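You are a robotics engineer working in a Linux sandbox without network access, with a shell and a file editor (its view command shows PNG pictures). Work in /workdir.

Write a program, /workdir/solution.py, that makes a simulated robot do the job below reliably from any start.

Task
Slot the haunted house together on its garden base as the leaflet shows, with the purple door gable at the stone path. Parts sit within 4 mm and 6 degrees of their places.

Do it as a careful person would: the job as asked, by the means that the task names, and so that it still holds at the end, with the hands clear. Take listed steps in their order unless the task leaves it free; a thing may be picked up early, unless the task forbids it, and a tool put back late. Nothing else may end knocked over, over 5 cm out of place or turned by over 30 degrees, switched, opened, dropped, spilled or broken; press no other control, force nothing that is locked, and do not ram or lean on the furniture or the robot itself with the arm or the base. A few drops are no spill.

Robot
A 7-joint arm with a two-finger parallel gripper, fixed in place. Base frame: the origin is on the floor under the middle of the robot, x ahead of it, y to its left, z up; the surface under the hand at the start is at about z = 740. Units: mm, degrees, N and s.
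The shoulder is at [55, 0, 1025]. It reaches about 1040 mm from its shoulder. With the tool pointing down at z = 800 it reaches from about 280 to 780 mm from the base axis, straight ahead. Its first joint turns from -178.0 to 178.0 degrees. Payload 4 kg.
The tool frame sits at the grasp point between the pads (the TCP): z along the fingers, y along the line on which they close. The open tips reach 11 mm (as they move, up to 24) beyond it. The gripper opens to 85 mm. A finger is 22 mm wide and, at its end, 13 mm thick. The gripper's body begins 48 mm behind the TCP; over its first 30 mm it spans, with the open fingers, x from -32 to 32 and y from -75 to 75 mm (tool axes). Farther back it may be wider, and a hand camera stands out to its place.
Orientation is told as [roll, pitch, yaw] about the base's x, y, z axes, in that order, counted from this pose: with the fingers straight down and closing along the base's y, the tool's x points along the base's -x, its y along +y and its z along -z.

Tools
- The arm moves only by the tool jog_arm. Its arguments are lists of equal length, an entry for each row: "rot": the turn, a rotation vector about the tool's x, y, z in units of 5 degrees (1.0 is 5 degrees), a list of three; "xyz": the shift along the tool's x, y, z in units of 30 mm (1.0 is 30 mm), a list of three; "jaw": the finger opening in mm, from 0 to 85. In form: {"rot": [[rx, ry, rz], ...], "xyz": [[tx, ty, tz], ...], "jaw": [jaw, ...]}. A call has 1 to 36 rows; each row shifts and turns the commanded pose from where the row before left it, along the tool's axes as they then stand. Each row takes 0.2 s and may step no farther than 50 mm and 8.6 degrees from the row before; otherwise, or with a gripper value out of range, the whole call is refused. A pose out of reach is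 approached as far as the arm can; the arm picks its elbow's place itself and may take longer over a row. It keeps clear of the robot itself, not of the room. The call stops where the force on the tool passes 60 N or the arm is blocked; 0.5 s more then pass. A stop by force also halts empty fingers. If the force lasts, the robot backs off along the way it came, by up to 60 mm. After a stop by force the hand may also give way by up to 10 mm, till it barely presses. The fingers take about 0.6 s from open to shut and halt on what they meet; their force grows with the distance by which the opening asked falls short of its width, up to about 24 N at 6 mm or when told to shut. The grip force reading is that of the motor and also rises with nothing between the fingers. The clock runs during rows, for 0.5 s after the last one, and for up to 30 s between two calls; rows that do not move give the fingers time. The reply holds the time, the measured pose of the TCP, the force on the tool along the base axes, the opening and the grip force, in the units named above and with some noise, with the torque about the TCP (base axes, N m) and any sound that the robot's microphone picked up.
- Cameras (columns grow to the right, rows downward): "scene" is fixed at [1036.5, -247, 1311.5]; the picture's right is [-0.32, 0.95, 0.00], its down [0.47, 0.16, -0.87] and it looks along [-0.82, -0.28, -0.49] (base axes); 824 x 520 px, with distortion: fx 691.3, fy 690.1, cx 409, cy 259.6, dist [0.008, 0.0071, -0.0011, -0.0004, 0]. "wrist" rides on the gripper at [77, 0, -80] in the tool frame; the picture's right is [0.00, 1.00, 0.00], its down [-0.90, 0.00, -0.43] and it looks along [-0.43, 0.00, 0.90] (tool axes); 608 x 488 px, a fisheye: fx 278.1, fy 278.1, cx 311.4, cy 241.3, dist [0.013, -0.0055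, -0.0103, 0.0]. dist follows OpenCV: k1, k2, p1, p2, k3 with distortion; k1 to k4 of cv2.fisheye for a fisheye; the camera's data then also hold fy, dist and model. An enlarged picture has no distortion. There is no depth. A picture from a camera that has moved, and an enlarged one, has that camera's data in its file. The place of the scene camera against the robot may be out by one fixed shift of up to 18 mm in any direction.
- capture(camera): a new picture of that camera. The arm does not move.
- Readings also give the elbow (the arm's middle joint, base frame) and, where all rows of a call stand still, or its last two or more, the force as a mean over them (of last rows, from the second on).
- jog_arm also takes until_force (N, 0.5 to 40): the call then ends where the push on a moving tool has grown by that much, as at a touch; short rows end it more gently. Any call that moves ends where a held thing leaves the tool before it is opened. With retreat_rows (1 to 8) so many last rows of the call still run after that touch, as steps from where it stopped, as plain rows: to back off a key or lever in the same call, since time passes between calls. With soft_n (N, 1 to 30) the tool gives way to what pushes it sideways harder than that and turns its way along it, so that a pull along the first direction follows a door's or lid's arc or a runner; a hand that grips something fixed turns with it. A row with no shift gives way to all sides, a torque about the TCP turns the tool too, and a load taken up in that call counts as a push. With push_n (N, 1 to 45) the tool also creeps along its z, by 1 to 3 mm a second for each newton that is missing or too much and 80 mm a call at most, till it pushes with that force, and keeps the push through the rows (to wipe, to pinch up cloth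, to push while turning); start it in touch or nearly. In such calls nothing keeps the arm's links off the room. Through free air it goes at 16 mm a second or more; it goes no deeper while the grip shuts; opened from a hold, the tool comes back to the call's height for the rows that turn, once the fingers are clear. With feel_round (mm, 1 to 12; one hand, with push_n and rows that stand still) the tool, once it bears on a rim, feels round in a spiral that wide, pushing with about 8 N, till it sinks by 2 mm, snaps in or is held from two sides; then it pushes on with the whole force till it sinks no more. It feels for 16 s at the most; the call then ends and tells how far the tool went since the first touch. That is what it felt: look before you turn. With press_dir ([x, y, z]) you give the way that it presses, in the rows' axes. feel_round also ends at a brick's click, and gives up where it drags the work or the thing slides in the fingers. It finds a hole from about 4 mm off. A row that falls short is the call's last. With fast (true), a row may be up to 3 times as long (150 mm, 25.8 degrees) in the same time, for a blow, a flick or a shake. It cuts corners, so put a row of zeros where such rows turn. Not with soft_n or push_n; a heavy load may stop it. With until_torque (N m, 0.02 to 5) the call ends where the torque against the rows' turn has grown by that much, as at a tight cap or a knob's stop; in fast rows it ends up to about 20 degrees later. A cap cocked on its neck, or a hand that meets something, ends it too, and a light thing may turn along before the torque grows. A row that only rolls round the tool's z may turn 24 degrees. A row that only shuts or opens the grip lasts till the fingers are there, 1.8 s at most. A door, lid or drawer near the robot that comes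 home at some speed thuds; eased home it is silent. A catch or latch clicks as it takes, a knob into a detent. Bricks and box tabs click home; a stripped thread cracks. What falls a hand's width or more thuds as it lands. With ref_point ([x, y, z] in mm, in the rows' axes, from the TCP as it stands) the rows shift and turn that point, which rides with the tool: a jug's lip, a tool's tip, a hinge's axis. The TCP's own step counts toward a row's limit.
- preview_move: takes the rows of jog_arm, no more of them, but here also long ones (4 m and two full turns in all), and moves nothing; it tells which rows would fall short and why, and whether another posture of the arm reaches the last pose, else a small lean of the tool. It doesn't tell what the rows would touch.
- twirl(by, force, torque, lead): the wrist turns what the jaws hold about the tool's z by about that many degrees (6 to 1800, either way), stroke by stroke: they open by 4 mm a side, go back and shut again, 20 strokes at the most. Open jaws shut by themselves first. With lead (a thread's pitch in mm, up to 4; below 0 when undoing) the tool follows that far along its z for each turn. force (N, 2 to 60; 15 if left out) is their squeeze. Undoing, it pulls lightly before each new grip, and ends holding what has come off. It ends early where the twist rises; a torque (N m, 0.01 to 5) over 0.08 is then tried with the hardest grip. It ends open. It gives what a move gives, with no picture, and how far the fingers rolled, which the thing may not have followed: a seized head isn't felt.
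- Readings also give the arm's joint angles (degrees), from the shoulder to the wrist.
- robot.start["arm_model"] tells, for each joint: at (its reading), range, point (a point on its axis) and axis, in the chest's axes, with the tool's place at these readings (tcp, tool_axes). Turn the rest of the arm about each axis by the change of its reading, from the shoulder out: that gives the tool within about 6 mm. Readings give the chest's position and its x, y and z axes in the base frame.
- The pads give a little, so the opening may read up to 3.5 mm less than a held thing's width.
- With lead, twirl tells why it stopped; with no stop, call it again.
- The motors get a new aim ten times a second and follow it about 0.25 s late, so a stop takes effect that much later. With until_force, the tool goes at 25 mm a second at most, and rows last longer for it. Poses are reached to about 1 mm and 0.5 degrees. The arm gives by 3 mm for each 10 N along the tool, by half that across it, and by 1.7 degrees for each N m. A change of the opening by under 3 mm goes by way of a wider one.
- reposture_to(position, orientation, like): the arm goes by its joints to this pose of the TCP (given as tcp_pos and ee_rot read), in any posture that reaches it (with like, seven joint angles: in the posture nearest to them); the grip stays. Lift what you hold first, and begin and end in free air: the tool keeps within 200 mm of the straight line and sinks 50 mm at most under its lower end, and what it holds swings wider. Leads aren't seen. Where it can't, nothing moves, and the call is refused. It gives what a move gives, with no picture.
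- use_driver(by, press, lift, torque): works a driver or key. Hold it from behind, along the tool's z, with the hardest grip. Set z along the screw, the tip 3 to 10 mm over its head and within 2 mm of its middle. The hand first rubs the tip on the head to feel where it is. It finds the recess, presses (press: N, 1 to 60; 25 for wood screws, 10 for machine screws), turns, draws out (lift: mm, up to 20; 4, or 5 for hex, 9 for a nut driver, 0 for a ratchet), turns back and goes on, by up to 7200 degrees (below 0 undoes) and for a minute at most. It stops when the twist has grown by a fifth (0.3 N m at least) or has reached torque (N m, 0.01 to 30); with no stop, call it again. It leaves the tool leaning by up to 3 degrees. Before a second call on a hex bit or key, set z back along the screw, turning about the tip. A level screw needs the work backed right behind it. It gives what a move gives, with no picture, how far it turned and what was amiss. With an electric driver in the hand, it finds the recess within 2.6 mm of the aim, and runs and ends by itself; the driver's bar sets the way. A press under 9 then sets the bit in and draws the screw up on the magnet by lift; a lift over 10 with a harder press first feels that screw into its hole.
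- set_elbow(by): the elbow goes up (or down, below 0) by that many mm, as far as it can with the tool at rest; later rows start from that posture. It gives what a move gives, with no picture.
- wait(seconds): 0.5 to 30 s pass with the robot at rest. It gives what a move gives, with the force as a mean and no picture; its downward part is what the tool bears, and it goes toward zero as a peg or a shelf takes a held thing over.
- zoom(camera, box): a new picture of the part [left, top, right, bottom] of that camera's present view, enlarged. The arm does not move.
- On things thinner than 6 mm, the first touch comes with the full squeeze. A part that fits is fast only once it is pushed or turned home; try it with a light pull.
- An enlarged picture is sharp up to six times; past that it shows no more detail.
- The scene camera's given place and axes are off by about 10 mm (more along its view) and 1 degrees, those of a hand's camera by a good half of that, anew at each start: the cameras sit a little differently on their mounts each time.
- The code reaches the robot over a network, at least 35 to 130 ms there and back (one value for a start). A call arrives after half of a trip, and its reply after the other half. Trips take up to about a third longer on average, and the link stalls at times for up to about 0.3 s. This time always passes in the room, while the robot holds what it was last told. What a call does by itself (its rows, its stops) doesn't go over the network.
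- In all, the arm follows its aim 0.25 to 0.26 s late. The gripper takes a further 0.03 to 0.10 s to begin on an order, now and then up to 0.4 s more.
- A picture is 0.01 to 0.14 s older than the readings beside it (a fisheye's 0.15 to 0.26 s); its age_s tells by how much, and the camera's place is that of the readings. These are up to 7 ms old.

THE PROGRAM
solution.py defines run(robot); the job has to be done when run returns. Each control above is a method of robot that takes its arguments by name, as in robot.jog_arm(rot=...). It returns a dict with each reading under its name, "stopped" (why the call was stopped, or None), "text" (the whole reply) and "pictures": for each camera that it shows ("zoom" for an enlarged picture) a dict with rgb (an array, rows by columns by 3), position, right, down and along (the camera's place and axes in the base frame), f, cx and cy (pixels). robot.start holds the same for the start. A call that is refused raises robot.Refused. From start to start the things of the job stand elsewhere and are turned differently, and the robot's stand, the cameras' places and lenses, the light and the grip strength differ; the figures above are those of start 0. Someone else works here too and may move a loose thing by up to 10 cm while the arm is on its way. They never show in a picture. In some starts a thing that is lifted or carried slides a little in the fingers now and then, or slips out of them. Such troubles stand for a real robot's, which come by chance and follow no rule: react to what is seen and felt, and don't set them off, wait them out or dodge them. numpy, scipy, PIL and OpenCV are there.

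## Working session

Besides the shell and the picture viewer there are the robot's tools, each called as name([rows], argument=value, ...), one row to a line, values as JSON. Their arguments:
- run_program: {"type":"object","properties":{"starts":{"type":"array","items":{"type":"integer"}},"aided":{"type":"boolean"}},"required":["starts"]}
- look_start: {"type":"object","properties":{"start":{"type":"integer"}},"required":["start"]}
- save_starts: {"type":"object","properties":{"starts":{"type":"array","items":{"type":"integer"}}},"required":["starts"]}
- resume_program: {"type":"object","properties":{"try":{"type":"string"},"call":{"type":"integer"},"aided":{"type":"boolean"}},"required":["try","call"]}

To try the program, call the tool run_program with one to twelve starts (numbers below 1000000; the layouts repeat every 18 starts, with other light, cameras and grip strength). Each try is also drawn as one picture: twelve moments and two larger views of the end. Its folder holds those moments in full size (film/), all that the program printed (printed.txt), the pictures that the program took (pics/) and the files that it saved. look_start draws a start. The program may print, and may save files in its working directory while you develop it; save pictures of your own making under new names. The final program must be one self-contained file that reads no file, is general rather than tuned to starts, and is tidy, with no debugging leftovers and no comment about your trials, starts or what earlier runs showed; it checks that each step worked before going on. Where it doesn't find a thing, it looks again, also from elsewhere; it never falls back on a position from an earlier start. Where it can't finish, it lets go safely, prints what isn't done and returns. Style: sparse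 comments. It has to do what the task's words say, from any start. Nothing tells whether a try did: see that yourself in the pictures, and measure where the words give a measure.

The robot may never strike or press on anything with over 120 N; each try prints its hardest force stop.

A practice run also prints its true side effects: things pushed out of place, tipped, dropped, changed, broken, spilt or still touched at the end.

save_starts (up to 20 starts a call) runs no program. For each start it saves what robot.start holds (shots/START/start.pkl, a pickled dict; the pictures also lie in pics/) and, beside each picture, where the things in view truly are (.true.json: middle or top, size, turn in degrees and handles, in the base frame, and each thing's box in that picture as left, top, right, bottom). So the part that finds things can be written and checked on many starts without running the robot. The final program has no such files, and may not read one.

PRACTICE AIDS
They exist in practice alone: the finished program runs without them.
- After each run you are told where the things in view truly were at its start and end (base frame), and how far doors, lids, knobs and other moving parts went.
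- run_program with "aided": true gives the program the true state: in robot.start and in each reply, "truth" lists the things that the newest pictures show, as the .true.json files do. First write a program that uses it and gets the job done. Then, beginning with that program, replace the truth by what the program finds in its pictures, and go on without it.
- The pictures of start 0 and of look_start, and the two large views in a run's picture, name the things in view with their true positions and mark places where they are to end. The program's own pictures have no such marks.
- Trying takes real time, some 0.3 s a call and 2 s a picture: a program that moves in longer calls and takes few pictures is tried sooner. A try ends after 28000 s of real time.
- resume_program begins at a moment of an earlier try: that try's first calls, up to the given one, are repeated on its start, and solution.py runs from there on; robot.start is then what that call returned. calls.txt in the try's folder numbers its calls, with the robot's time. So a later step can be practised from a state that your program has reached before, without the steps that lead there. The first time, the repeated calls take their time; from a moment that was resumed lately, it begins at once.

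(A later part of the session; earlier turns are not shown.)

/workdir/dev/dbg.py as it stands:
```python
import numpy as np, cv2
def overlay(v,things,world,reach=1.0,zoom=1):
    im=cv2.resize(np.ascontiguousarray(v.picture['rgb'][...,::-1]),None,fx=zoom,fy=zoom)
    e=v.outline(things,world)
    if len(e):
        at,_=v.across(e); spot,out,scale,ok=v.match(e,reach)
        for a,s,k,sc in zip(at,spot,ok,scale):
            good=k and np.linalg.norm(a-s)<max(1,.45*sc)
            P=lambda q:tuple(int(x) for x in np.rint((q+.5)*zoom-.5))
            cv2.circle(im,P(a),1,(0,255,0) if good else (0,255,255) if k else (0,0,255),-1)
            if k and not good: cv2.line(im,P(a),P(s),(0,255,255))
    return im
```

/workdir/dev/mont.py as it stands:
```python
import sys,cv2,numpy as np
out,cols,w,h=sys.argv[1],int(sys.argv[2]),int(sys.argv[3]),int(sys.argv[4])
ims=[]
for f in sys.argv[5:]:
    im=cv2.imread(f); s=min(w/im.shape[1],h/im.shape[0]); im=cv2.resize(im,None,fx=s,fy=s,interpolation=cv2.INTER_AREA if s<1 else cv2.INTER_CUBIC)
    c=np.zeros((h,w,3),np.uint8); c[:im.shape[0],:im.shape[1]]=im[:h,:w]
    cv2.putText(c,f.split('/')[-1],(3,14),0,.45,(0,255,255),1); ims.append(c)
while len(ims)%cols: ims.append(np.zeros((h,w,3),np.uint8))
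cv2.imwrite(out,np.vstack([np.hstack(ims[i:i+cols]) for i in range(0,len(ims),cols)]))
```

```bash
cd /workdir; cat dev/vision.py | sed -n 330,640p; cat dev/off.py dev/show.py
```

```text
            k1, k2 = pic['dist'][:2]
            xy = xy * (1 + k1 * np.minimum(r2, 1) + k2 * np.minimum(r2, 1) ** 2)
        return xy * (pic['f'], pic.get('fy', pic['f'])) + (pic['cx'], pic['cy'])

    def shows(self, uv, border=1):
        return ((uv > border) & (uv < self.size - 1 - border)).all(-1)

    def sample(self, uv, blur=0):
        rgb = cv2.GaussianBlur(self.rgb, (0, 0), blur) if blur else self.rgb
        return np.stack([map_coordinates(rgb[..., c], [uv[..., 1], uv[..., 0]], order=1, mode='nearest')
                         for c in range(3)], -1)

    def unlike(self, rgb, colour, shiny=False):
        dull, bright = np.moveaxis(TINTS[colour], -2, 0)[shiny:shiny + 2]
        off, span = (tint(rgb) - self.camera.cast - dull) / SPREAD, (bright - dull) / SPREAD
        shade = ((off * span).sum(-1) / ((span ** 2).sum(-1) + 1e-6)).clip(0, 1)
        return ((off - shade[..., None] * span) ** 2).sum(-1)

    def covered(self, things):
        """The pixels that show the hand or these things."""
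        mask = np.zeros(self.rgb.shape[:2], np.uint8)
        for prism, T in self.blockers + [(p, thing.T) for thing in things for p in thing.prisms]:
            uv = self.project(carry(T, prism.skin()))
            mask[tuple(uv[self.shows(uv)].astype(int).T[::-1])] = 1
        return cv2.morphologyEx(mask, cv2.MORPH_CLOSE, np.ones((9, 9))) > 0

    def clear(self, points, world):
        """Which points nothing hides."""
        free = np.ones(len(points), bool)
        for prism, T in self.blockers + [(p, thing.T) for thing in world for p in thing.prisms]:
            free[free] = ~prism.hides(T, points[free], self.T[:3, 3])
        return free

    def outline(self, things, world):
        """The edge samples of these things that ought to show."""
        e = np.vstack([placed(thing.T, prism.edges) for thing in things for prism in thing.prisms])
        sight = self.T[:3, 3] - e[:, :3]
        e = e[((sight * e[:, 9:12]).sum(1) > 0.03 * norm(sight)) & self.shows(self.project(e[:, :3]), 6)]
        at, across = self.across(e)
        breadth = -((self.project(e[:, :3] + e[:, 6:9] * e[:, 13:]) - at) * across).sum(1)
        e = e[breadth > 4]
        return e[self.clear(e[:, :3] + 0.05 * e[:, 9:12] + 0.3 * e[:, 6:9], world)]

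    def across(self, edges):
        """Where edge samples fall in the picture, and the way out of their surfaces."""
        at = self.project(edges[:, :3])
        along = self.project(edges[:, :3] + 0.5 * edges[:, 3:6]) - at
        out = np.c_[along[:, 1], -along[:, 0]] / (norm(along)[:, None] + 1e-9)
        inward = self.project(edges[:, :3] + 0.5 * edges[:, 6:9]) - at
        return at, out * -np.sign((out * inward).sum(1))[:, None]

    def profile(self, edges, at, out, span, step):
        """Along each sample's normal: the offsets (pixels) of steps out of its colour, and their worth."""
        n = int(span / step) + 5
        s = np.arange(-n, n + 1) * step
        rgb = self.sample(at[:, None] + s[None, :, None] * out[:, None], max(0.7, 0.6 * step))
        slope = norm(rgb[:, 2:] - rgb[:, :-2])
        level = norm(rgb[:, 2:] + rgb[:, :-2]) / 2 + 25
        unlike = self.unlike(rgb, edges[:, 12].astype(int)[:, None])
        inner, outer = unlike[:, :-6], unlike[:, 6:]
        a, b, c = slope[:, 1:-3], slope[:, 2:-2], slope[:, 3:-1]
        contrast = b / level[:, 2:-2]
        worth = contrast / (contrast + 0.15) * np.exp(-inner / 8) * np.where(outer > inner + 1, 1, 0.5)
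        worth *= (b >= a) & (b > c) & (contrast > 0.04)
        return s[3:-3] + step * np.clip((a - c) / np.minimum(2 * (a - 2 * b + c), -1e-6), -0.5, 0.5), worth

    def scale(self, edges):
        return self.picture['f'] / norm(edges[:, :3] - self.T[:3, 3])

    def match(self, edges, reach):
        """For each sample, where within reach (mm) its surface's colour ends."""
        (at, out), scale = self.across(edges), self.scale(edges)
        span = np.maximum(reach * scale, 1.5)[:, None]
        s, worth = self.profile(edges, at, out, span.max(), max(0.75, np.median(span) / 14))
        worth *= np.exp(-0.4 * (s / span) ** 2) * (abs(s) <= span + 0.4)
        best = np.arange(len(edges)), worth.argmax(1)
        return at + s[best][:, None] * out, out, scale, worth[best] > 0.1


def family(thing, world):
    return [t for t in world if thing in (t, t.parent)]


def vote(views, thing, world, spread):
    """Shifts and turns a thing over the table, by up to spread, to where its edges have most support."""
    hinge, nudges = thing.hinge, np.diag([spread, spread, 0.6 * spread])
    line = np.linspace(-1, 1, 21)
    grid = np.stack(np.meshgrid(line, line, line), -1).reshape(-1, 3)
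    support = -0.01 * norm(grid)
    for view in views:
        edges = view.outline(family(thing, world), world)
        if len(edges) < 12:
            continue
        at, out = view.across(edges)
        points = carry(inv(hinge), edges[:, :3])
        rates = np.array([((view.project(carry(hinge @ flat(x, y, 0, yaw), points)) - at) * out).sum(1) * 20
                          for x, y, yaw in nudges / 20])
        step = max(0.75, 0.3 * np.median(view.scale(edges)))
        _, worth = view.profile(edges, at, out, min(abs(rates).sum(0).max(), 150), step)
        width = np.maximum(0.04 * norm(rates.T) / step, 1)[:, None]
        worth = np.max([np.roll(worth, k, 1) * np.exp(-0.5 * (k / width) ** 2) for k in range(-6, 7)], 0)
        for row, rate in zip(worth, rates.T):
            support += np.interp(grid @ rate / step, np.arange(len(row)) - len(row) // 2, row, 0, 0)
    x, y, yaw = grid[support.argmax()] @ nudges
    thing.put(hinge @ flat(x, y, 0, yaw) @ inv(hinge) @ thing.T, thing.parent)


def fit(views, thing, world, slack, reaches, hinge=None, with_mount=False, within=0.45):
    """Fits a thing's pose, and its parts with it, to the edges in these views.

    slack is how far it may be off along and about the axes of hinge. Returns the
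    share of the edges that were found within so many mm of where the fit puts them.
    """
    group, hinge = family(thing, world), thing.hinge if hinge is None else hinge
    camera, first, first_mount = views[0].camera, inv(hinge) @ thing.T, views[0].camera.mount
    slack = np.r_[slack, [8, 8, 8, 1.5, 1.5, 1.5] if with_mount else np.zeros(6)]
    free, own = np.flatnonzero(slack), np.concatenate([prism.edges[:, 12] for prism in thing.prisms])
    x, share = np.zeros(12), 0.0
    for reach in reaches:
        sights, notes, total = [], [], 0.1
        for view in views:
            edges = view.outline(group, world)
            if len(edges):
                spot, out, scale, ok = view.match(edges, reach)
                # Edges that run one way in a picture count about as much as those that run the other way.
                upright, mine = abs(out[:, 0]) > abs(out[:, 1]), np.isin(edges[:, 12], own)
                weight = np.where(mine, 1, 0.3)
                weight /= np.where(upright, weight[upright].sum(), weight[~upright].sum()) + 12
                total += weight.sum()
                sights.append((view, carry(inv(thing.T), edges[ok, :3]), spot[ok], out[ok]))
                notes += list(np.c_[scale, weight, np.where(mine, 0.1, PLAY)][ok])
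        if len(notes) < 12:
            return 0.0
        scale, weight, play = np.transpose(notes)

        def misses(x):
            T, mount = hinge @ pose(x[:3], x[3:6]) @ first, first_mount @ pose(x[6:9], x[9:])
            return np.concatenate([((v.project(carry(T, p), v.given @ mount if with_mount else None) - spot)
                                    * out).sum(1) for v, p, spot, out in sights])

        for soft in (0.6, 0.3, 0.2, 0.15):
            miss = misses(x)
            J = np.stack([(misses(x + 0.01 * np.eye(12)[k]) - miss) / 0.01 for k in free], 1)
            width = np.maximum(np.maximum(soft * reach, play) * scale, 0.5)
            w = 30 * weight / (0.5 + (play * scale) ** 2) / (1 + (miss / width) ** 2) ** 2
            H = J.T @ (J * w[:, None]) + np.diag(slack[free] ** -2.0)
            x[free] -= np.linalg.solve(H, J.T @ (w * miss) + x[free] / slack[free] ** 2)
        thing.put(hinge @ pose(x[:3], x[3:6]) @ first, thing.parent)
        camera.mount = first_mount @ pose(x[6:9], x[9:])
        share = (weight / (1 + (misses(x) / np.maximum(np.maximum(within, play) * scale, 1.0)) ** 4)).sum() / total
    return share


def patches(kind):
    """Rows of point and colour by which a thing is known from afar; colour -1 - c means anything but c."""
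    def ring(a, b, z, colour):
        return [(*p, z, -1 - COLOUR[colour]) for t in np.linspace(-0.9, 0.9, 6)
                for p in ((a, t * b), (-a, t * b), (t * a, b), (t * a, -b))]

    if kind == 'base':
        rows = [(x, y, 0, COLOUR['green']) for x, y in grid(oblong(-97, 97, -72, 72), 24) if x > -10 or y > -15]
        rows += [(x, y, 0, COLOUR['pumpkin']) for x in (-80, -72, -64) for y in (-46, -53)]
        rows += [(x, y, 0, COLOUR['stone']) for x in (-32, -24) for y in (-28, -48, -68)]
        rows += ring(109, 84, 0, 'green')
    elif kind == 'rack':
        rows = [(x, y, 0, COLOUR['wood']) for x, y in grid(oblong(-59, 59, -93, 93), 26)] + ring(71, 105, 0, 'wood')
    elif kind == 'roof':
        rows = [(x, y, 70.7 - 1.09 * abs(x), COLOUR['slate']) for x, y in grid(oblong(-61, 61, -50, 50), 17)]
        rows += [(0, 0, z, COLOUR['brick']) for z in (76, 82)]
        rows += [(x, y, max(2, 70.7 - 1.09 * abs(x)), c) for x, y, _, c in ring(71, 60, 0, 'slate')]
    else:
        outline, edges = SHAPES[kind][0].outline, SHAPES[kind][0].edges
        colour, step = edges[0, 12], np.sqrt(cv2.contourArea(outline.astype(np.float32)) / 26)
        prints = PRINTS.get(kind, [])
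        rows = [(x, 0, z, colour) for x, z in grid(outline, step)
                if not any(abs(x - a) < w + 1 and abs(z - b) < h + 1 for _, a, b, w, h in prints)]
        rows += [(a + u * w, 0, b + v * h, COLOUR[ink]) for ink, a, b, w, h in prints
                 for u, v in oblong(-0.45, 0.45, -0.45, 0.45)]
        halo = (edges[:, :3] - 6 * edges[:, 6:9])[(edges[:, 12] == colour) & (edges[:, 1] > 0)]
        halo = halo[~within(outline, halo[:, ::2])]
        rows += [(x, 0, z, -1 - colour) for x, _, z in halo[::len(halo) // 20]]
    return np.array(rows, float)


def search(views, rows, centre, z, radius, turn, cell):
    """The level pose near centre at which these patches best match the pictures, and its score."""
    pad, n = int(150 / cell), int(radius / cell)
    line = np.arange(-n - pad, n + pad + 1) * cell
    ground = np.stack(np.meshgrid(line + centre[0], line + centre[1], indexing='ij'), -1)
    keys = [(int(c), 8 * round(h / 8)) for h, c in rows[:, 2:]]
    spots, likeness, maps = {}, {}, {}
    for colour, h in set(keys):
        plain = max(colour, -1 - colour)
        if h not in spots:
            points = np.dstack([ground, np.full(ground.shape[:2], z + h)])
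            spots[h] = [v.project(points).astype(np.float32) for v in views]
        if plain not in likeness:
            likeness[plain] = [cv2.GaussianBlur(np.exp(-v.unlike(v.rgb, plain) / 4), (0, 0), 1.2) for v in views]
        total = sum(cv2.remap(like, uv, None, cv2.INTER_LINEAR) for like, uv in zip(likeness[plain], spots[h]))
        seen = sum(v.shows(uv) for v, uv in zip(views, spots[h]))
        maps[colour, h] = (total / np.maximum(seen, 1) * (1 if colour >= 0 else -1)).astype(np.float32)
    best = (-np.inf, None)
    for yaw in range(-turn, turn, 6):
        score = np.zeros((2 * n + 1, 2 * n + 1), np.float32)
        for key, (i, j, _) in zip(keys, np.rint(carry(flat(0, 0, 0, yaw), rows[:, :3]) / cell).astype(int) + pad):
            score += maps[key][i:i + 2 * n + 1, j:j + 2 * n + 1]
        i, j = np.unravel_index(score.argmax(), score.shape)
        if score[i, j] > best[0]:
            best = (score[i, j], flat(*ground[i + pad, j + pad], z, yaw))
    return best[1], best[0] / (rows[:, 3] >= 0).sum()


def tiles_of(kind):
    size = np.sqrt(cv2.contourArea(SHAPES[kind][0].outline.astype(np.float32)) / 30) if kind != 'roof' else 24
    rows = np.vstack([prism.tiles(size) for prism in SHAPES[kind]])
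    rows[rows[:, 6] == COLOUR['rim'], 3:6] *= 2
    for ink, a, b, w, h in PRINTS.get(kind, []):
        rows = rows[(abs(rows[:, 0] - a) > w + 1) | (abs(rows[:, 2] - b) > h + 1)]
        rows = np.vstack([rows] + [(a + u * w, 2 * side, b + v * h, 0, side * 2 * w * h, 0, COLOUR[ink])
                                   for u, v in ((-0.4, -0.4), (0.4, 0.4)) for side in (-1, 1)])
    return rows


class Evidence:
    """A view made straight, holding for some colours the log odds that a pixel shows them rather than its surroundings."""

    def __init__(self, view, inks, known, centre, radius):
        self.eye, self.back = view.T[:3, 3].astype(np.float32), inv(view.T).astype(np.float32)
        distance = norm(centre - self.eye)
        self.f = float(min(view.picture['f'], 1.8 * distance))
        rays = np.dstack([*np.meshgrid(*[(np.arange(700) - 350) / self.f] * 2), np.ones((700, 700))])
        uv = view.project(carry(view.T, rays)).astype(np.float32)
        rgb = cv2.GaussianBlur(view.rgb, (0, 0), 0.3 * view.picture['f'] / self.f)
        rgb, covered = (cv2.remap(layer, uv, None, cv2.INTER_LINEAR) for layer in (rgb, view.covered(known).astype(np.float32)))
        free = (1 - 0.8 * covered) * (rgb.max(-1) > 12)
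        rays = rays @ view.T[:3, :3].T
        ground = self.eye + rays * (centre[2] - self.eye[2]) / np.minimum(rays[..., 2:], -1e-3)
        shades = tint(rgb) / SPREAD
        bins = tuple(np.moveaxis(((shades - shades.min((0, 1))) * 3).astype(int), -1, 0))
        counts = np.zeros([b.max() + 1 for b in bins])
        np.add.at(counts, bins, free * (0.05 + (norm(ground - centre) < max(radius, 120))))
        common = gaussian_filter(counts / counts.sum() * 27, (0.9, 0.9, 2.5), mode='constant')[bins] + 0.002
        sharp = (rgb.mean(-1) / 60).clip(0.7, 3)
        offs = [np.minimum(view.unlike(rgb, ink), view.unlike(rgb, ink, shiny=True)) for ink in inks]
        odds = [free * np.log(0.2 + 0.1 * sharp * np.exp(-sharp * off) / common).clip(None, 2.5) for off in offs]
        self.layers = [np.array([cv2.GaussianBlur(layer.astype(np.float32), (0, 0), blur * self.f / distance) for layer in odds])
                       for blur in (2.0, 0.6)]

    def at(self, points, inks, level):
        x, y, z = np.moveaxis(points @ self.back[:3, :3].T + self.back[:3, 3], -1, 0)
        scale = self.f / np.maximum(z, 1)
        u, v = ((w * scale + 350.5).clip(0, 699).astype(np.int32) for w in (x, y))
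        return self.layers[level].take((inks * 700 + v) * 700 + u)


def hunt(views, kind, known, relief, centre, radius, decoys):
    """Scores and poses, turned any way, at which a thing explains the pictures and rests on something, away from the decoys."""
    rows, random = tiles_of(kind).astype(np.float32), np.random.default_rng(0)
    inks, which = np.unique(rows[:, 6].astype(int), return_inverse=True)
    which = which.astype(np.int32)
    sights = [Evidence(view, inks, known, centre, radius) for view in views]
    middle, area = rows[:, :3].mean(0), norm(rows[:, 3:6]).sum() / 2 * len(views)
    crest, trough = cv2.dilate(relief.map, np.ones((7, 7))), cv2.erode(relief.map, np.ones((7, 7)))

    def score(turns, places, level):
        turns, places = turns.astype(np.float32), places.astype(np.float32)
        points, total = rows[:, :3] @ turns.swapaxes(1, 2) + places[:, None], 0
        for sight in sights:
            ray = ((sight.eye - places)[:, None] @ turns)[:, 0] - middle
            total += ((ray / norm(ray)[:, None] @ rows[:, 3:6].T).clip(0) * sight.at(points, which, level)).sum(1)
        cells = relief.cells(points)
        afloat = (points[..., 2] - crest[cells]).min(1) - (14 if kind == 'roof' else 3)
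        sunk = (trough[cells] - points[..., 2]).max(1) - 3
        middles = places + turns @ middle
        away, barred = norm((middles - centre)[:, :2]) / radius, sum(norm(middles - decoy) < 40 for decoy in decoys)
        return total / area - 0.03 * (afloat.clip(0) + sunk.clip(0)) - 0.2 * away ** 4 - barred

    spots = centre + random.normal(0, radius / 2, (400000, 3))
    spots[:, 2] = relief.map[relief.cells(spots)] + random.exponential(25, len(spots))
    odds = np.array([sum(sight.at(spots, ink, 1) for sight in sights) for ink in range(len(inks))]).clip(0.01) ** 3
    odds *= np.sqrt(np.bincount(which, norm(rows[:, 3:6])))[:, None]
    ink, spot = np.divmod(random.choice(odds.size, 40000, p=odds.ravel() / odds.sum()), len(spots))
    anchors = ((which == ink[:, None]) + random.random((len(ink), len(rows)))).argmax(1)
    angles = random.uniform(-180, 180, (len(ink), 3))
    angles[::2, 1], angles[::4, 0] = random.choice([0, 90], len(ink) // 2), 0
    turns = Rotation.from_euler('yxz', angles, degrees=True).as_matrix()
    places = spots[spot] - (turns @ rows[anchors, :3, None])[..., 0]
    for count, level, sizes in ((1000, 0, np.geomspace(9, 3, 70)), (300, 1, np.geomspace(5, 0.7, 220))):
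        scores = score(turns, places, level)
        keep = scores.argsort()[-count:]
        turns, places, scores = turns[keep], places[keep], scores[keep]
        for size in sizes:
            tried = Rotation.from_rotvec(random.normal(0, 1.8 * size, (count, 3)), degrees=True).as_matrix() @ turns
            there = places + (turns - tried) @ middle + random.normal(0, 0.6 * size, places.shape)
            new = score(tried, there, level)
            better = new > scores
            turns[better], places[better], scores[better] = tried[better], there[better], new[better]
    found, marks = [], []
    for k in scores.argsort()[::-1]:
        T = pose(places[k], Rotation.from_matrix(turns[k]).as_rotvec(degrees=True))
        mark = carry(T, [middle, middle + (0, 0, 30)])
        if len(found) < 8 and all(norm(mark - other).max() > 12 for other in marks):
            found.append((scores[k], T))
            marks.append(mark)
    return found
import sys, json, pickle, glob, types, os
import numpy as np
V=os.environ.get('V',''); src=''.join(open(f'/workdir/dev/{f}.py').read()+'\n' for f in ('vision'+V,'arm','job'))+open('/workdir/dev/tail.py').read().replace('OPTIONS','dict(loud=1)')
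exec(src)
from dbg import overlay
print=_print
def rundir(run): return run if '/' in str(run) else sorted(glob.glob(f'/workdir/runs/{run}*'),key=len)[0]
def logof(run):
    d=rundir(run); L=pickle.load(open(d+'/log.pkl','rb'))
    L={e['n']:e for e in L}
    for f in glob.glob(d+'/jpg*.pkl'):
        for n,j in pickle.load(open(f,'rb')): L[n]['jpg']=j
    return L
def jobof(e):
    j=_unpack(pickle.loads(e['state']),types.SimpleNamespace(start=e['last'])); j.arm.can_pass=lambda p:True
    return j
def viewof(e,j=None):
    j=j or jobof(e); st=pickle.loads(e['state'])
    pic=dict(list(e['pic'].values())[0]); pic['rgb']=cv2.imdecode(e['jpg'][0],1)[...,::-1].copy()
    return View(pic,j.wrist,hand_shape(st['T'],st['opening']))
"""show.py run n n ... [run n ...]: pictures with the model as believed just after each"""
import sys; sys.path.insert(0,'/workdir/dev')
from off import *
ims=[]
for a in sys.argv[1:]:
    if not a.isdigit(): L=logof(a); continue
    n=max(k for k in L if k<=int(a) and L[k]["pic"]); v=viewof(L[n]); j=jobof(L[n+1] if n+1 in L else L[n]); j.arm.now=L[n]['last']
    im=overlay(v,j.world,j.world,1.5)
    f=f'/tmp/o{len(ims)}_{n}.png'; cv2.imwrite(f,im); ims.append(f)
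os.system(f'python3 /workdir/dev/mont.py /workdir/dev/m.png {min(3,len(ims))} 608 608 '+' '.join(ims))
```

```bash
cd /workdir; ls runs | grep 030; sed -n 1,200p runs/030_start232/dbg.txt | cut -c1-210 | awk '/DROP/{f=1} f' | head -90; cat dev/t15.py dev/t27.py dev/t28.py
```

```text
030_start212
030_start230
030_start231
030_start232
030_start233
030_start234
030_start235
030_start236
030_start237
030_start238
030_start241
030_start243
[99 196s] DROP side 0 0.66 [  51. -544.  891.]
[101 198s] Setback: the side slipped
[111 213s] hunt side 0.87+1.25 0.66+0.99 0.09+1.25 0.09+1.25 0.05+1.25 0.06+1.25 0.28+1.25
[119 244s] inspect side 0.87 [  53.  -507.5  753.9] [[-0.0, 0.35, 0.94], [0.0, 0.94, -0.35]]
[119 244s]      truth: est-true [-0.6 -0.3 -0.5] tilt est/true 110.6 111 
[119 244s] drag side 139 35 [ 0. 40.  0.] [ -0.  -1.   2.  -0.  -0. -90.]
[122 271s]   touch [ 0.5 -0.6  3. ]
[124 280s]   dragged [ 0.  40.7 -9.8] [0.3, 0.2, 0.7]
[135 296s] hunt side 0.90+1.22 0.68+1.02 0.00+1.22 0.00+1.22 0.00+1.22 0.00+1.22 0.04+1.22 0.04+1.22 0.04+1.22 0.04+1.22 0.24+1.22 0.24+1.22
[143 329s] inspect side 0.86 [  53.3 -502.5  753. ] [[-0.0, 0.31, 0.95], [0.0, 0.95, -0.31]]
[143 329s]      truth: est-true [ 0.1 -0.2 -0.7] tilt est/true 108.3 108 
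[143 329s] drag side 144 34 [ 0. 40.  0.] [ -0.  -1.   2.  -0.  -0. -90.]
[146 357s]   touch [ 0.3 -0.   2.5]
[148 366s]   dragged [ 0.5 40.3 -8.7] [0.0, 0.1, 0.3]
[159 382s] hunt side 0.89+1.18 0.69+0.93 0.08+1.18 0.08+1.18 0.08+1.18 0.08+1.18 0.03+1.18 0.03+1.18 0.03+1.18 0.03+1.18 0.24+1.18 0.24+1.18
[167 410s] inspect side 0.91 [  53.4 -501.4  752.6] [[-0.0, 0.31, 0.95], [0.0, 0.95, -0.31]]
[167 410s]      truth: est-true [ 0.  -0.5 -0.4] tilt est/true 108.0 108 
[167 410s] drag side 145 36 [10. 39.  0.] [ -0.  -1.   2.  -0.  -0. -90.]
[170 439s]   touch [ 0.3 -0.4  2.8]
[172 448s]   dragged [ 9.4 38.8 -9.1] [1.5, 0.1, -0.8]
[183 464s] hunt side 0.89+1.22 0.68+0.99 0.07+1.22 0.07+1.22 0.07+1.22 0.07+1.22 0.04+1.22 0.04+1.22 0.04+1.22 0.04+1.22 0.33+1.22 0.34+1.22
[191 494s] inspect side 0.90 [  53.6 -499.9  752.2] [[-0.0, 0.3, 0.95], [0.0, 0.95, -0.3]]
[191 494s]      truth: est-true [-0.2 -0.1 -1. ] tilt est/true 107.4 107 
[191 494s] drag side 144 42 [ 0. 50.  0.] [ -0.  -1.   2.  -0.  -0. -90.]
[194 524s]   touch [ 0.4 -0.6  3.1]
[196 535s]   dragged [ -0.1  50.  -15.6] [0.2, 0.8, 0.2]
[207 552s] hunt side 0.87+1.18 0.64+0.97 0.06+1.18 0.03+1.18 0.03+1.18 0.06+1.18 0.03+1.18 0.03+1.18 0.03+1.18 0.03+1.18 0.48+1.18 0.48+1.18
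[215 585s] inspect side 0.82 [  53.3 -497.8  751.7] [[0.0, 0.29, 0.96], [0.0, 0.96, -0.29]]
[215 585s]      truth: est-true [ 0.1 -0.3  0.2] tilt est/true 106.7 107 
[215 585s] DROP gave up side
[215 585s] Setback: debug cap
[215 585s] plan ghost cost 14 stage 1>0 on base way 0 4 at [ 1. 43.] tilt 8 8 stretch 630 618 twist 26 86
[217 591s]   relocate rack 0.80 [ 0.3  -0.19  0.    0.    0.    0.05]
[219 596s]   relocate rack 0.73 [ 0.06  0.41  0.    0.    0.   -0.09]
[222 601s]   at grip False [ 0.12  0.04 -0.93 -0.02  0.2   0.14] [0.1, 0.3, 0.7]
[223 602s]   grip 4.0 30.6 [0.7, 1.4, 0.3]
[224 602s]   hold 0.87 [0.35 0.87] [ 0.49  0.46  0.01 -0.2   0.12 -0.09]
[224 602s]      truth: est-true [-0.1  0.5 -0.4] tilt est/true 0.2 0 
[226 604s]   hold 0.86 [0.35 0.55 0.58 0.86 0.85 0.6  0.55 0.3  0.34 0.38 0.25 0.19 0.13] [ 0.1   0.18 -0.13  0.16  0.04 -0.02]
[226 604s]      truth: est-true [-0.   1.  -0.2] tilt est/true 0.3 0 
[228 610s]     !! 228 heard: thud
[228 610s] DROP ghost 1 0.29 [ 369. -536.  903.]
[230 612s] Setback: the ghost slipped
[240 626s] hunt ghost 0.61+0.35 0.46+0.30 0.21+0.27 0.20+0.26 0.22+0.26 0.20+0.26 0.32+0.25 0.24+0.25 0.20+0.35 0.23+0.35
[248 652s] inspect ghost 0.72 [ 438.3 -513.1  789.9] [[-0.23, -0.97, -0.0], [-0.0, -0.0, 1.0]]
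[248 652s]      truth: est-true [-0.2  1.3  0.9] tilt est/true 0.1 0 
[249 652s]     preview every row is in reach
[249 652s] plan ghost cost 36 stage 2>0 on base way 0 4 at [ 8. 64.] tilt 24 24 stretch 549 625 twist 41 87
[251 677s]   at grip False [-0.12 -0.12  0.2  -0.06 -0.06  0.43] [0.1, 0.0, 0.0]
[252 678s]   grip 4.0 31.0 [0.9, -0.1, 0.1]
[253 678s]   hold 0.88 [0.35 0.88] [ 0.05  0.33 -0.03 -0.03  0.03 -0.09]
[253 678s]      truth: est-true [ 0.1  0.4 -0.1] tilt est/true 0.2 0 
[255 680s]   hold 0.89 [0.35 0.86 0.88 0.88 0.89 0.89 0.87] [ 0.07 -0.02 -1.72 -0.11 -0.04  0.02]
[255 680s]      truth: est-true [ 0.2 -0.  -1.6] tilt est/true 0.3 0 
[257 685s]   relocate base 0.88 [ 0.8  -0.78  0.    0.    0.   -0.03]
[259 691s]   relocate base 0.70 [-0.44  0.04  0.    0.    0.    0.02]
[260 691s]   hold 0.88 [0.35 0.82 0.84 0.88 0.88 0.86 0.86] [-0.06  0.    0.24 -0.08  0.02  0.03]
[260 691s]      truth: est-true [ 0.3  0.5 -1.1] tilt est/true 0.1 0 
[262 694s]   entry [-0.56  0.03 15.83] [ 0.06 -0.04 -0.03]
[263 698s]   down True [-0.68 -0.05 -0.87] [0.2, -0.6, 0.7]
[264 698s]   relocate base 0.82 [-0.51 -0.07  0.    0.    0.   -0.28]
[265 698s]   hold 0.88 [0.35 0.83 0.86 0.86 0.88 0.86 0.84] [ 0.09  0.07 -0.05  0.01 -0.05  0.01]
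[265 698s]      truth: est-true [ 0.1  0.4 -1.4] tilt est/true 0.1 0 
[265 698s]   seated True [ 0.23  0.39 -0.93]
[269 704s]   relocate base 0.87 [0.26 0.39 0.   0.   0.   0.05]
[270 704s]   check 0.89 [-0.23  0.13  0.19 -0.06  0.07  0.53]
[270 704s] plan tree cost 9 stage 1>0 on base way 0 4 at [ 0. 62.] tilt 0 0 stretch 622 698 twist 91 87
[272 708s]   relocate rack 0.86 [ 1.27 -0.3   0.    0.    0.    0.07]
[274 710s]   relocate rack 0.86 [ 0.09 -0.14  0.    0.    0.   -0.01]
[275 714s]   at grip False [ 0.16 -0.78  0.92  0.   -0.    0.16] [0.1, 0.2, -0.3]
[276 715s]   grip 4.0 31.8 [-0.2, 0.6, 0.7]
[277 715s]   hold 0.88 [0.35 0.88] [ 0.03  0.69  0.01  0.09  0.04 -0.12]
[277 715s]      truth: est-true [-0.7  0.4 -0.1] tilt est/true 0.2 0 
[279 717s]   hold 0.92 [0.35 0.4  0.51 0.92 0.53 0.36 0.36 0.28 0.29 0.31 0.42 0.44 0.53 0.37 0.4  0.32 0.27] [ 0.12  0.64 -0.13  0.1  -0.14 -0.1 ]
[279 717s]      truth: est-true [-0.4  0.7 -0.7] tilt est/true 0.3 0 
[281 724s]     !! 281 heard: thud
[281 724s] DROP tree 1 0.47 [ 188. -644.  904.]
[283 726s] Setback: the tree slipped
[293 741s] hunt tree 0.69+0.81 0.65+0.60 0.24+0.57 0.19+0.55 0.29+0.43 0.10+0.81 0.14+0.81
[301 763s] inspect tree 0.73 [ 161.5 -656.3  754.1] [[-0.26, -0.03, 0.96], [0.85, -0.48, 0.21]]
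[301 763s]      truth: est-true [-0.4  0.1  0.3] tilt est/true 77.6 78 
[302 763s]     preview every row is in reach
[302 763s] plan tree cost 168 stage 2>2 on rack way 1 13.5 at [ 0. 25.] tilt 15 0 stretch 661 679 twist 56 -113
[308 786s]   at grip False [-0.38  0.81  1.8   0.04 -0.23 -0.07] [0.6, 0.1, 1.1]
[309 787s]   grip 14.0 29.9 [0.0, 0.9, -0.6]
[310 787s]   hold 0.87 [0.35 0.87] [ 0.76  0.31 -1.87 -0.25  0.91  0.28]
[310 787s]      truth: est-true [-0.9  1.2  0.3] tilt est/true 76.7 77 
[312 789s]   hold 0.85 [0.35 0.85] [ 0.18  0.44 -0.49  0.53 -0.03  0.01]
[312 789s]      truth: est-true [-0.2  1.8  0.7] tilt est/true 76.7 77 
[316 801s]   laid 16.360878431656943 [0.4  0.84 4.92] 14.0
import sys,time; sys.path.insert(0,'/workdir/dev')
from off import *
a=sys.argv[1:]; ims=[]
for run,n in zip(a[::2],a[1::2]):
    L=logof(run); j=jobof(L[int(n)+1]) 
    for p in j.parts:
        if p.stage!=LOOSE or p not in j.world: continue
        t=time.time(); o=sorted(j.drags(p),key=lambda o:o[0]); print(run,n,p.kind,len(o),round(time.time()-t,1),'moves',len(j.moves(p)),[(round(c),round(bearing(s))) for c,_,s in o[:6]],p.T[2,:3].round(2))
        r=j.relief(p); im=cv2.cvtColor(((r.map-j.table)*1.2+40).clip(0,255).astype(np.uint8),cv2.COLOR_GRAY2BGR)
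        sk=carry(p.T,p.skin); im[r.cells(sk)]=np.c_[np.zeros(len(sk)),(sk[:,2]-j.table)*3,np.full(len(sk),255)].clip(0,255)
        c=r.cells(p.hinge[:3,3]); im=cv2.resize(im[c[0]-90:c[0]+90,c[1]-90:c[1]+90],None,fx=3,fy=3,interpolation=0)
        if o:
            _,T,s=o[0]; tip=carry(T,(0,0,25)); px=lambda q:tuple(int(v) for v in ((q-p.hinge[:3,3])[1::-1]*1.5+270))
            cv2.arrowedLine(im,px(tip),px(tip+s),(0,255,0),2); cv2.line(im,px(carry(T,(0,-13,25))),px(carry(T,(0,13,25))),(255,0,0),2)
        f=f'/tmp/d{len(ims)}.png'; cv2.imwrite(f,im); ims.append(f)
os.system(f'python3 /workdir/dev/mont.py /workdir/dev/m.png 3 480 480 '+' '.join(ims))
import sys; sys.path.insert(0,'/workdir/dev')
from off import *
L=logof(sys.argv[1]); kind=sys.argv[2]
for n in map(int,sys.argv[3:]):
    j=jobof(L[n]); p=[q for q in j.parts if q.kind==kind and q.stage==LOOSE][0]; rel=j.relief(p)
    print(n,vector_of(p.hinge)[:3].round(1),p.T[:3,:3].round(2).tolist())
    for way in (FACES,SCOOP):
        tk=list(j.takes(p,p.T,way,rel)); print(' way',way,[round(c) for c,_ in tk][:10])
        for c,g in tk[:6]:
            for pl in j.places(p):
                give=pl.stand.T@pl.local@g.tool
                print('    ',round(c),pl.stand.kind,vector_of(pl.local).round(),'tilt',round(tilt_of(give)),'room',j.room_for(give,g.opening,rel),round(j.strain(raised(give,pl.depth+12))))
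    for g in grasps(p,SCOOP):
        take=way_in(p,p.T,g)
        print('  scoop',g.tool[2,3].round(),round(tilt_of(take)),round(j.arm.stretch(take)),[[rel.gaps(carry(lifted(P,h),hand_points(g.opening))).min().round(1).item() for h in (2,25)] for P in [take]+[scooping(p,p.T,g,s) for s in (.3,1)]],round(j.strain(lifted(take,20))))
import sys; sys.path.insert(0,'/workdir/dev')
from off import *
L=logof(sys.argv[1]); kind=sys.argv[2]
for n in map(int,sys.argv[3:]):
    j=jobof(L[n]); p=[q for q in j.parts if q.kind==kind and q.stage==LOOSE][0]; rel=j.relief(p)
    print(n,vector_of(p.hinge)[:3].round(1),p.T[:3,:3].round(2).tolist(),[(t.kind,vector_of(t.T)[[0,1,5]].round().tolist()) for t in j.world if not t.parent])
    takes=sorted(j.takes(p,p.T,EDGES,rel),key=COST); print('edge takes',[(round(c),round(tilt_of(p.T@g.tool)),round(j.arm.twist(p.T@g.tool))) for c,g in takes])
    led=sorted(j.ledges(p,SCOOP,rel),key=COST); print(len(led),'ledges')
    for c,pl in led[:25]:
        T=pl.stand.T@pl.local; gs=[T@g.tool for _,g in takes[:24]]
        print('  ',round(c),pl.stand.kind,T[:2,3].round(),'up',round(bearing(T[:,2])),'room',sum(j.room_for(G,g.opening,rel) for G,(_,g) in zip(gs,takes)),'reach',sum(j.arm.stretch(G)<REACH for G in gs))
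    for way in (SCOOP,EDGES):
        ls=sorted(j.lays(p,way,rel),key=COST); print('lays',way,len(ls),[(round(c),pl.stand.kind,(pl.stand.T@pl.local)[:2,3].round().tolist(),round(bearing((pl.stand.T@pl.local)[:,2])),round(j.arm.twist(p.T@g.tool)),round(j.arm.twist(pl.stand.T@pl.local@g.tool))) for c,g,pl in ls[:6]])
```

```bash
cd /workdir; export OMP_NUM_THREADS=1; python3 dev/show.py 030_start232 113 115 117 119 125 143; python3 dev/t28.py 030_start232 side 120 | cut -c1-400 | head -12; python3 dev/t27.py 030_start232 side 120 | cut -c1-300
```

```text
120 [  53.  -507.5  753.9] [[-1.0, -0.0, 0.0], [0.0, 0.35, 0.94], [-0.0, 0.94, -0.35]] [('base', [273.0, -633.0, -170.0]), ('rack', [52.0, -614.0, 180.0]), ('rack', [486.0, -556.0, 159.0]), ('roof', [296.0, -476.0, -164.0]), ('side', [53.0, -540.0, 102.0])]
edge takes []
64 ledges
   59 rack [  69. -559.] up 24 room 0 reach 0
   60 rack [  66. -549.] up 12 room 0 reach 0
   63 base [ 209. -614.] up 124 room 0 reach 0
   66 base [ 233. -609.] up 124 room 0 reach 0
   70 rack [  41. -551.] up 180 room 0 reach 0
   70 rack [  69. -571.] up 24 room 0 reach 0
   74 base [ 241. -603.] up 136 room 0 reach 0
   75 rack [  40. -549.] up 168 room 0 reach 0
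   76 base [ 221. -612.] up 124 room 0 reach 0
120 [  53.  -507.5  753.9] [[-1.0, -0.0, 0.0], [0.0, 0.35, 0.94], [-0.0, 0.94, -0.35]]
 way 0 []
 way 2 []
  scoop 75.0 50 250 [[-21.5, -6.7], [-5.4, 9.4], [42.6, 57.3]] 227
  scoop 75.0 50 250 [[-21.5, -6.7], [-5.4, 9.4], [42.6, 57.3]] 227
  scoop 81.0 50 244 [[-17.7, -2.9], [-1.5, 13.3], [46.4, 61.2]] 238
  scoop 81.0 50 244 [[-17.7, -2.9], [-1.5, 13.3], [46.4, 61.2]] 238
  scoop 86.0 50 240 [[-14.8, 0.0], [1.4, 16.2], [49.3, 64.1]] 246
  scoop 86.0 50 240 [[-14.8, 0.0], [1.4, 16.2], [49.3, 64.1]] 246
```

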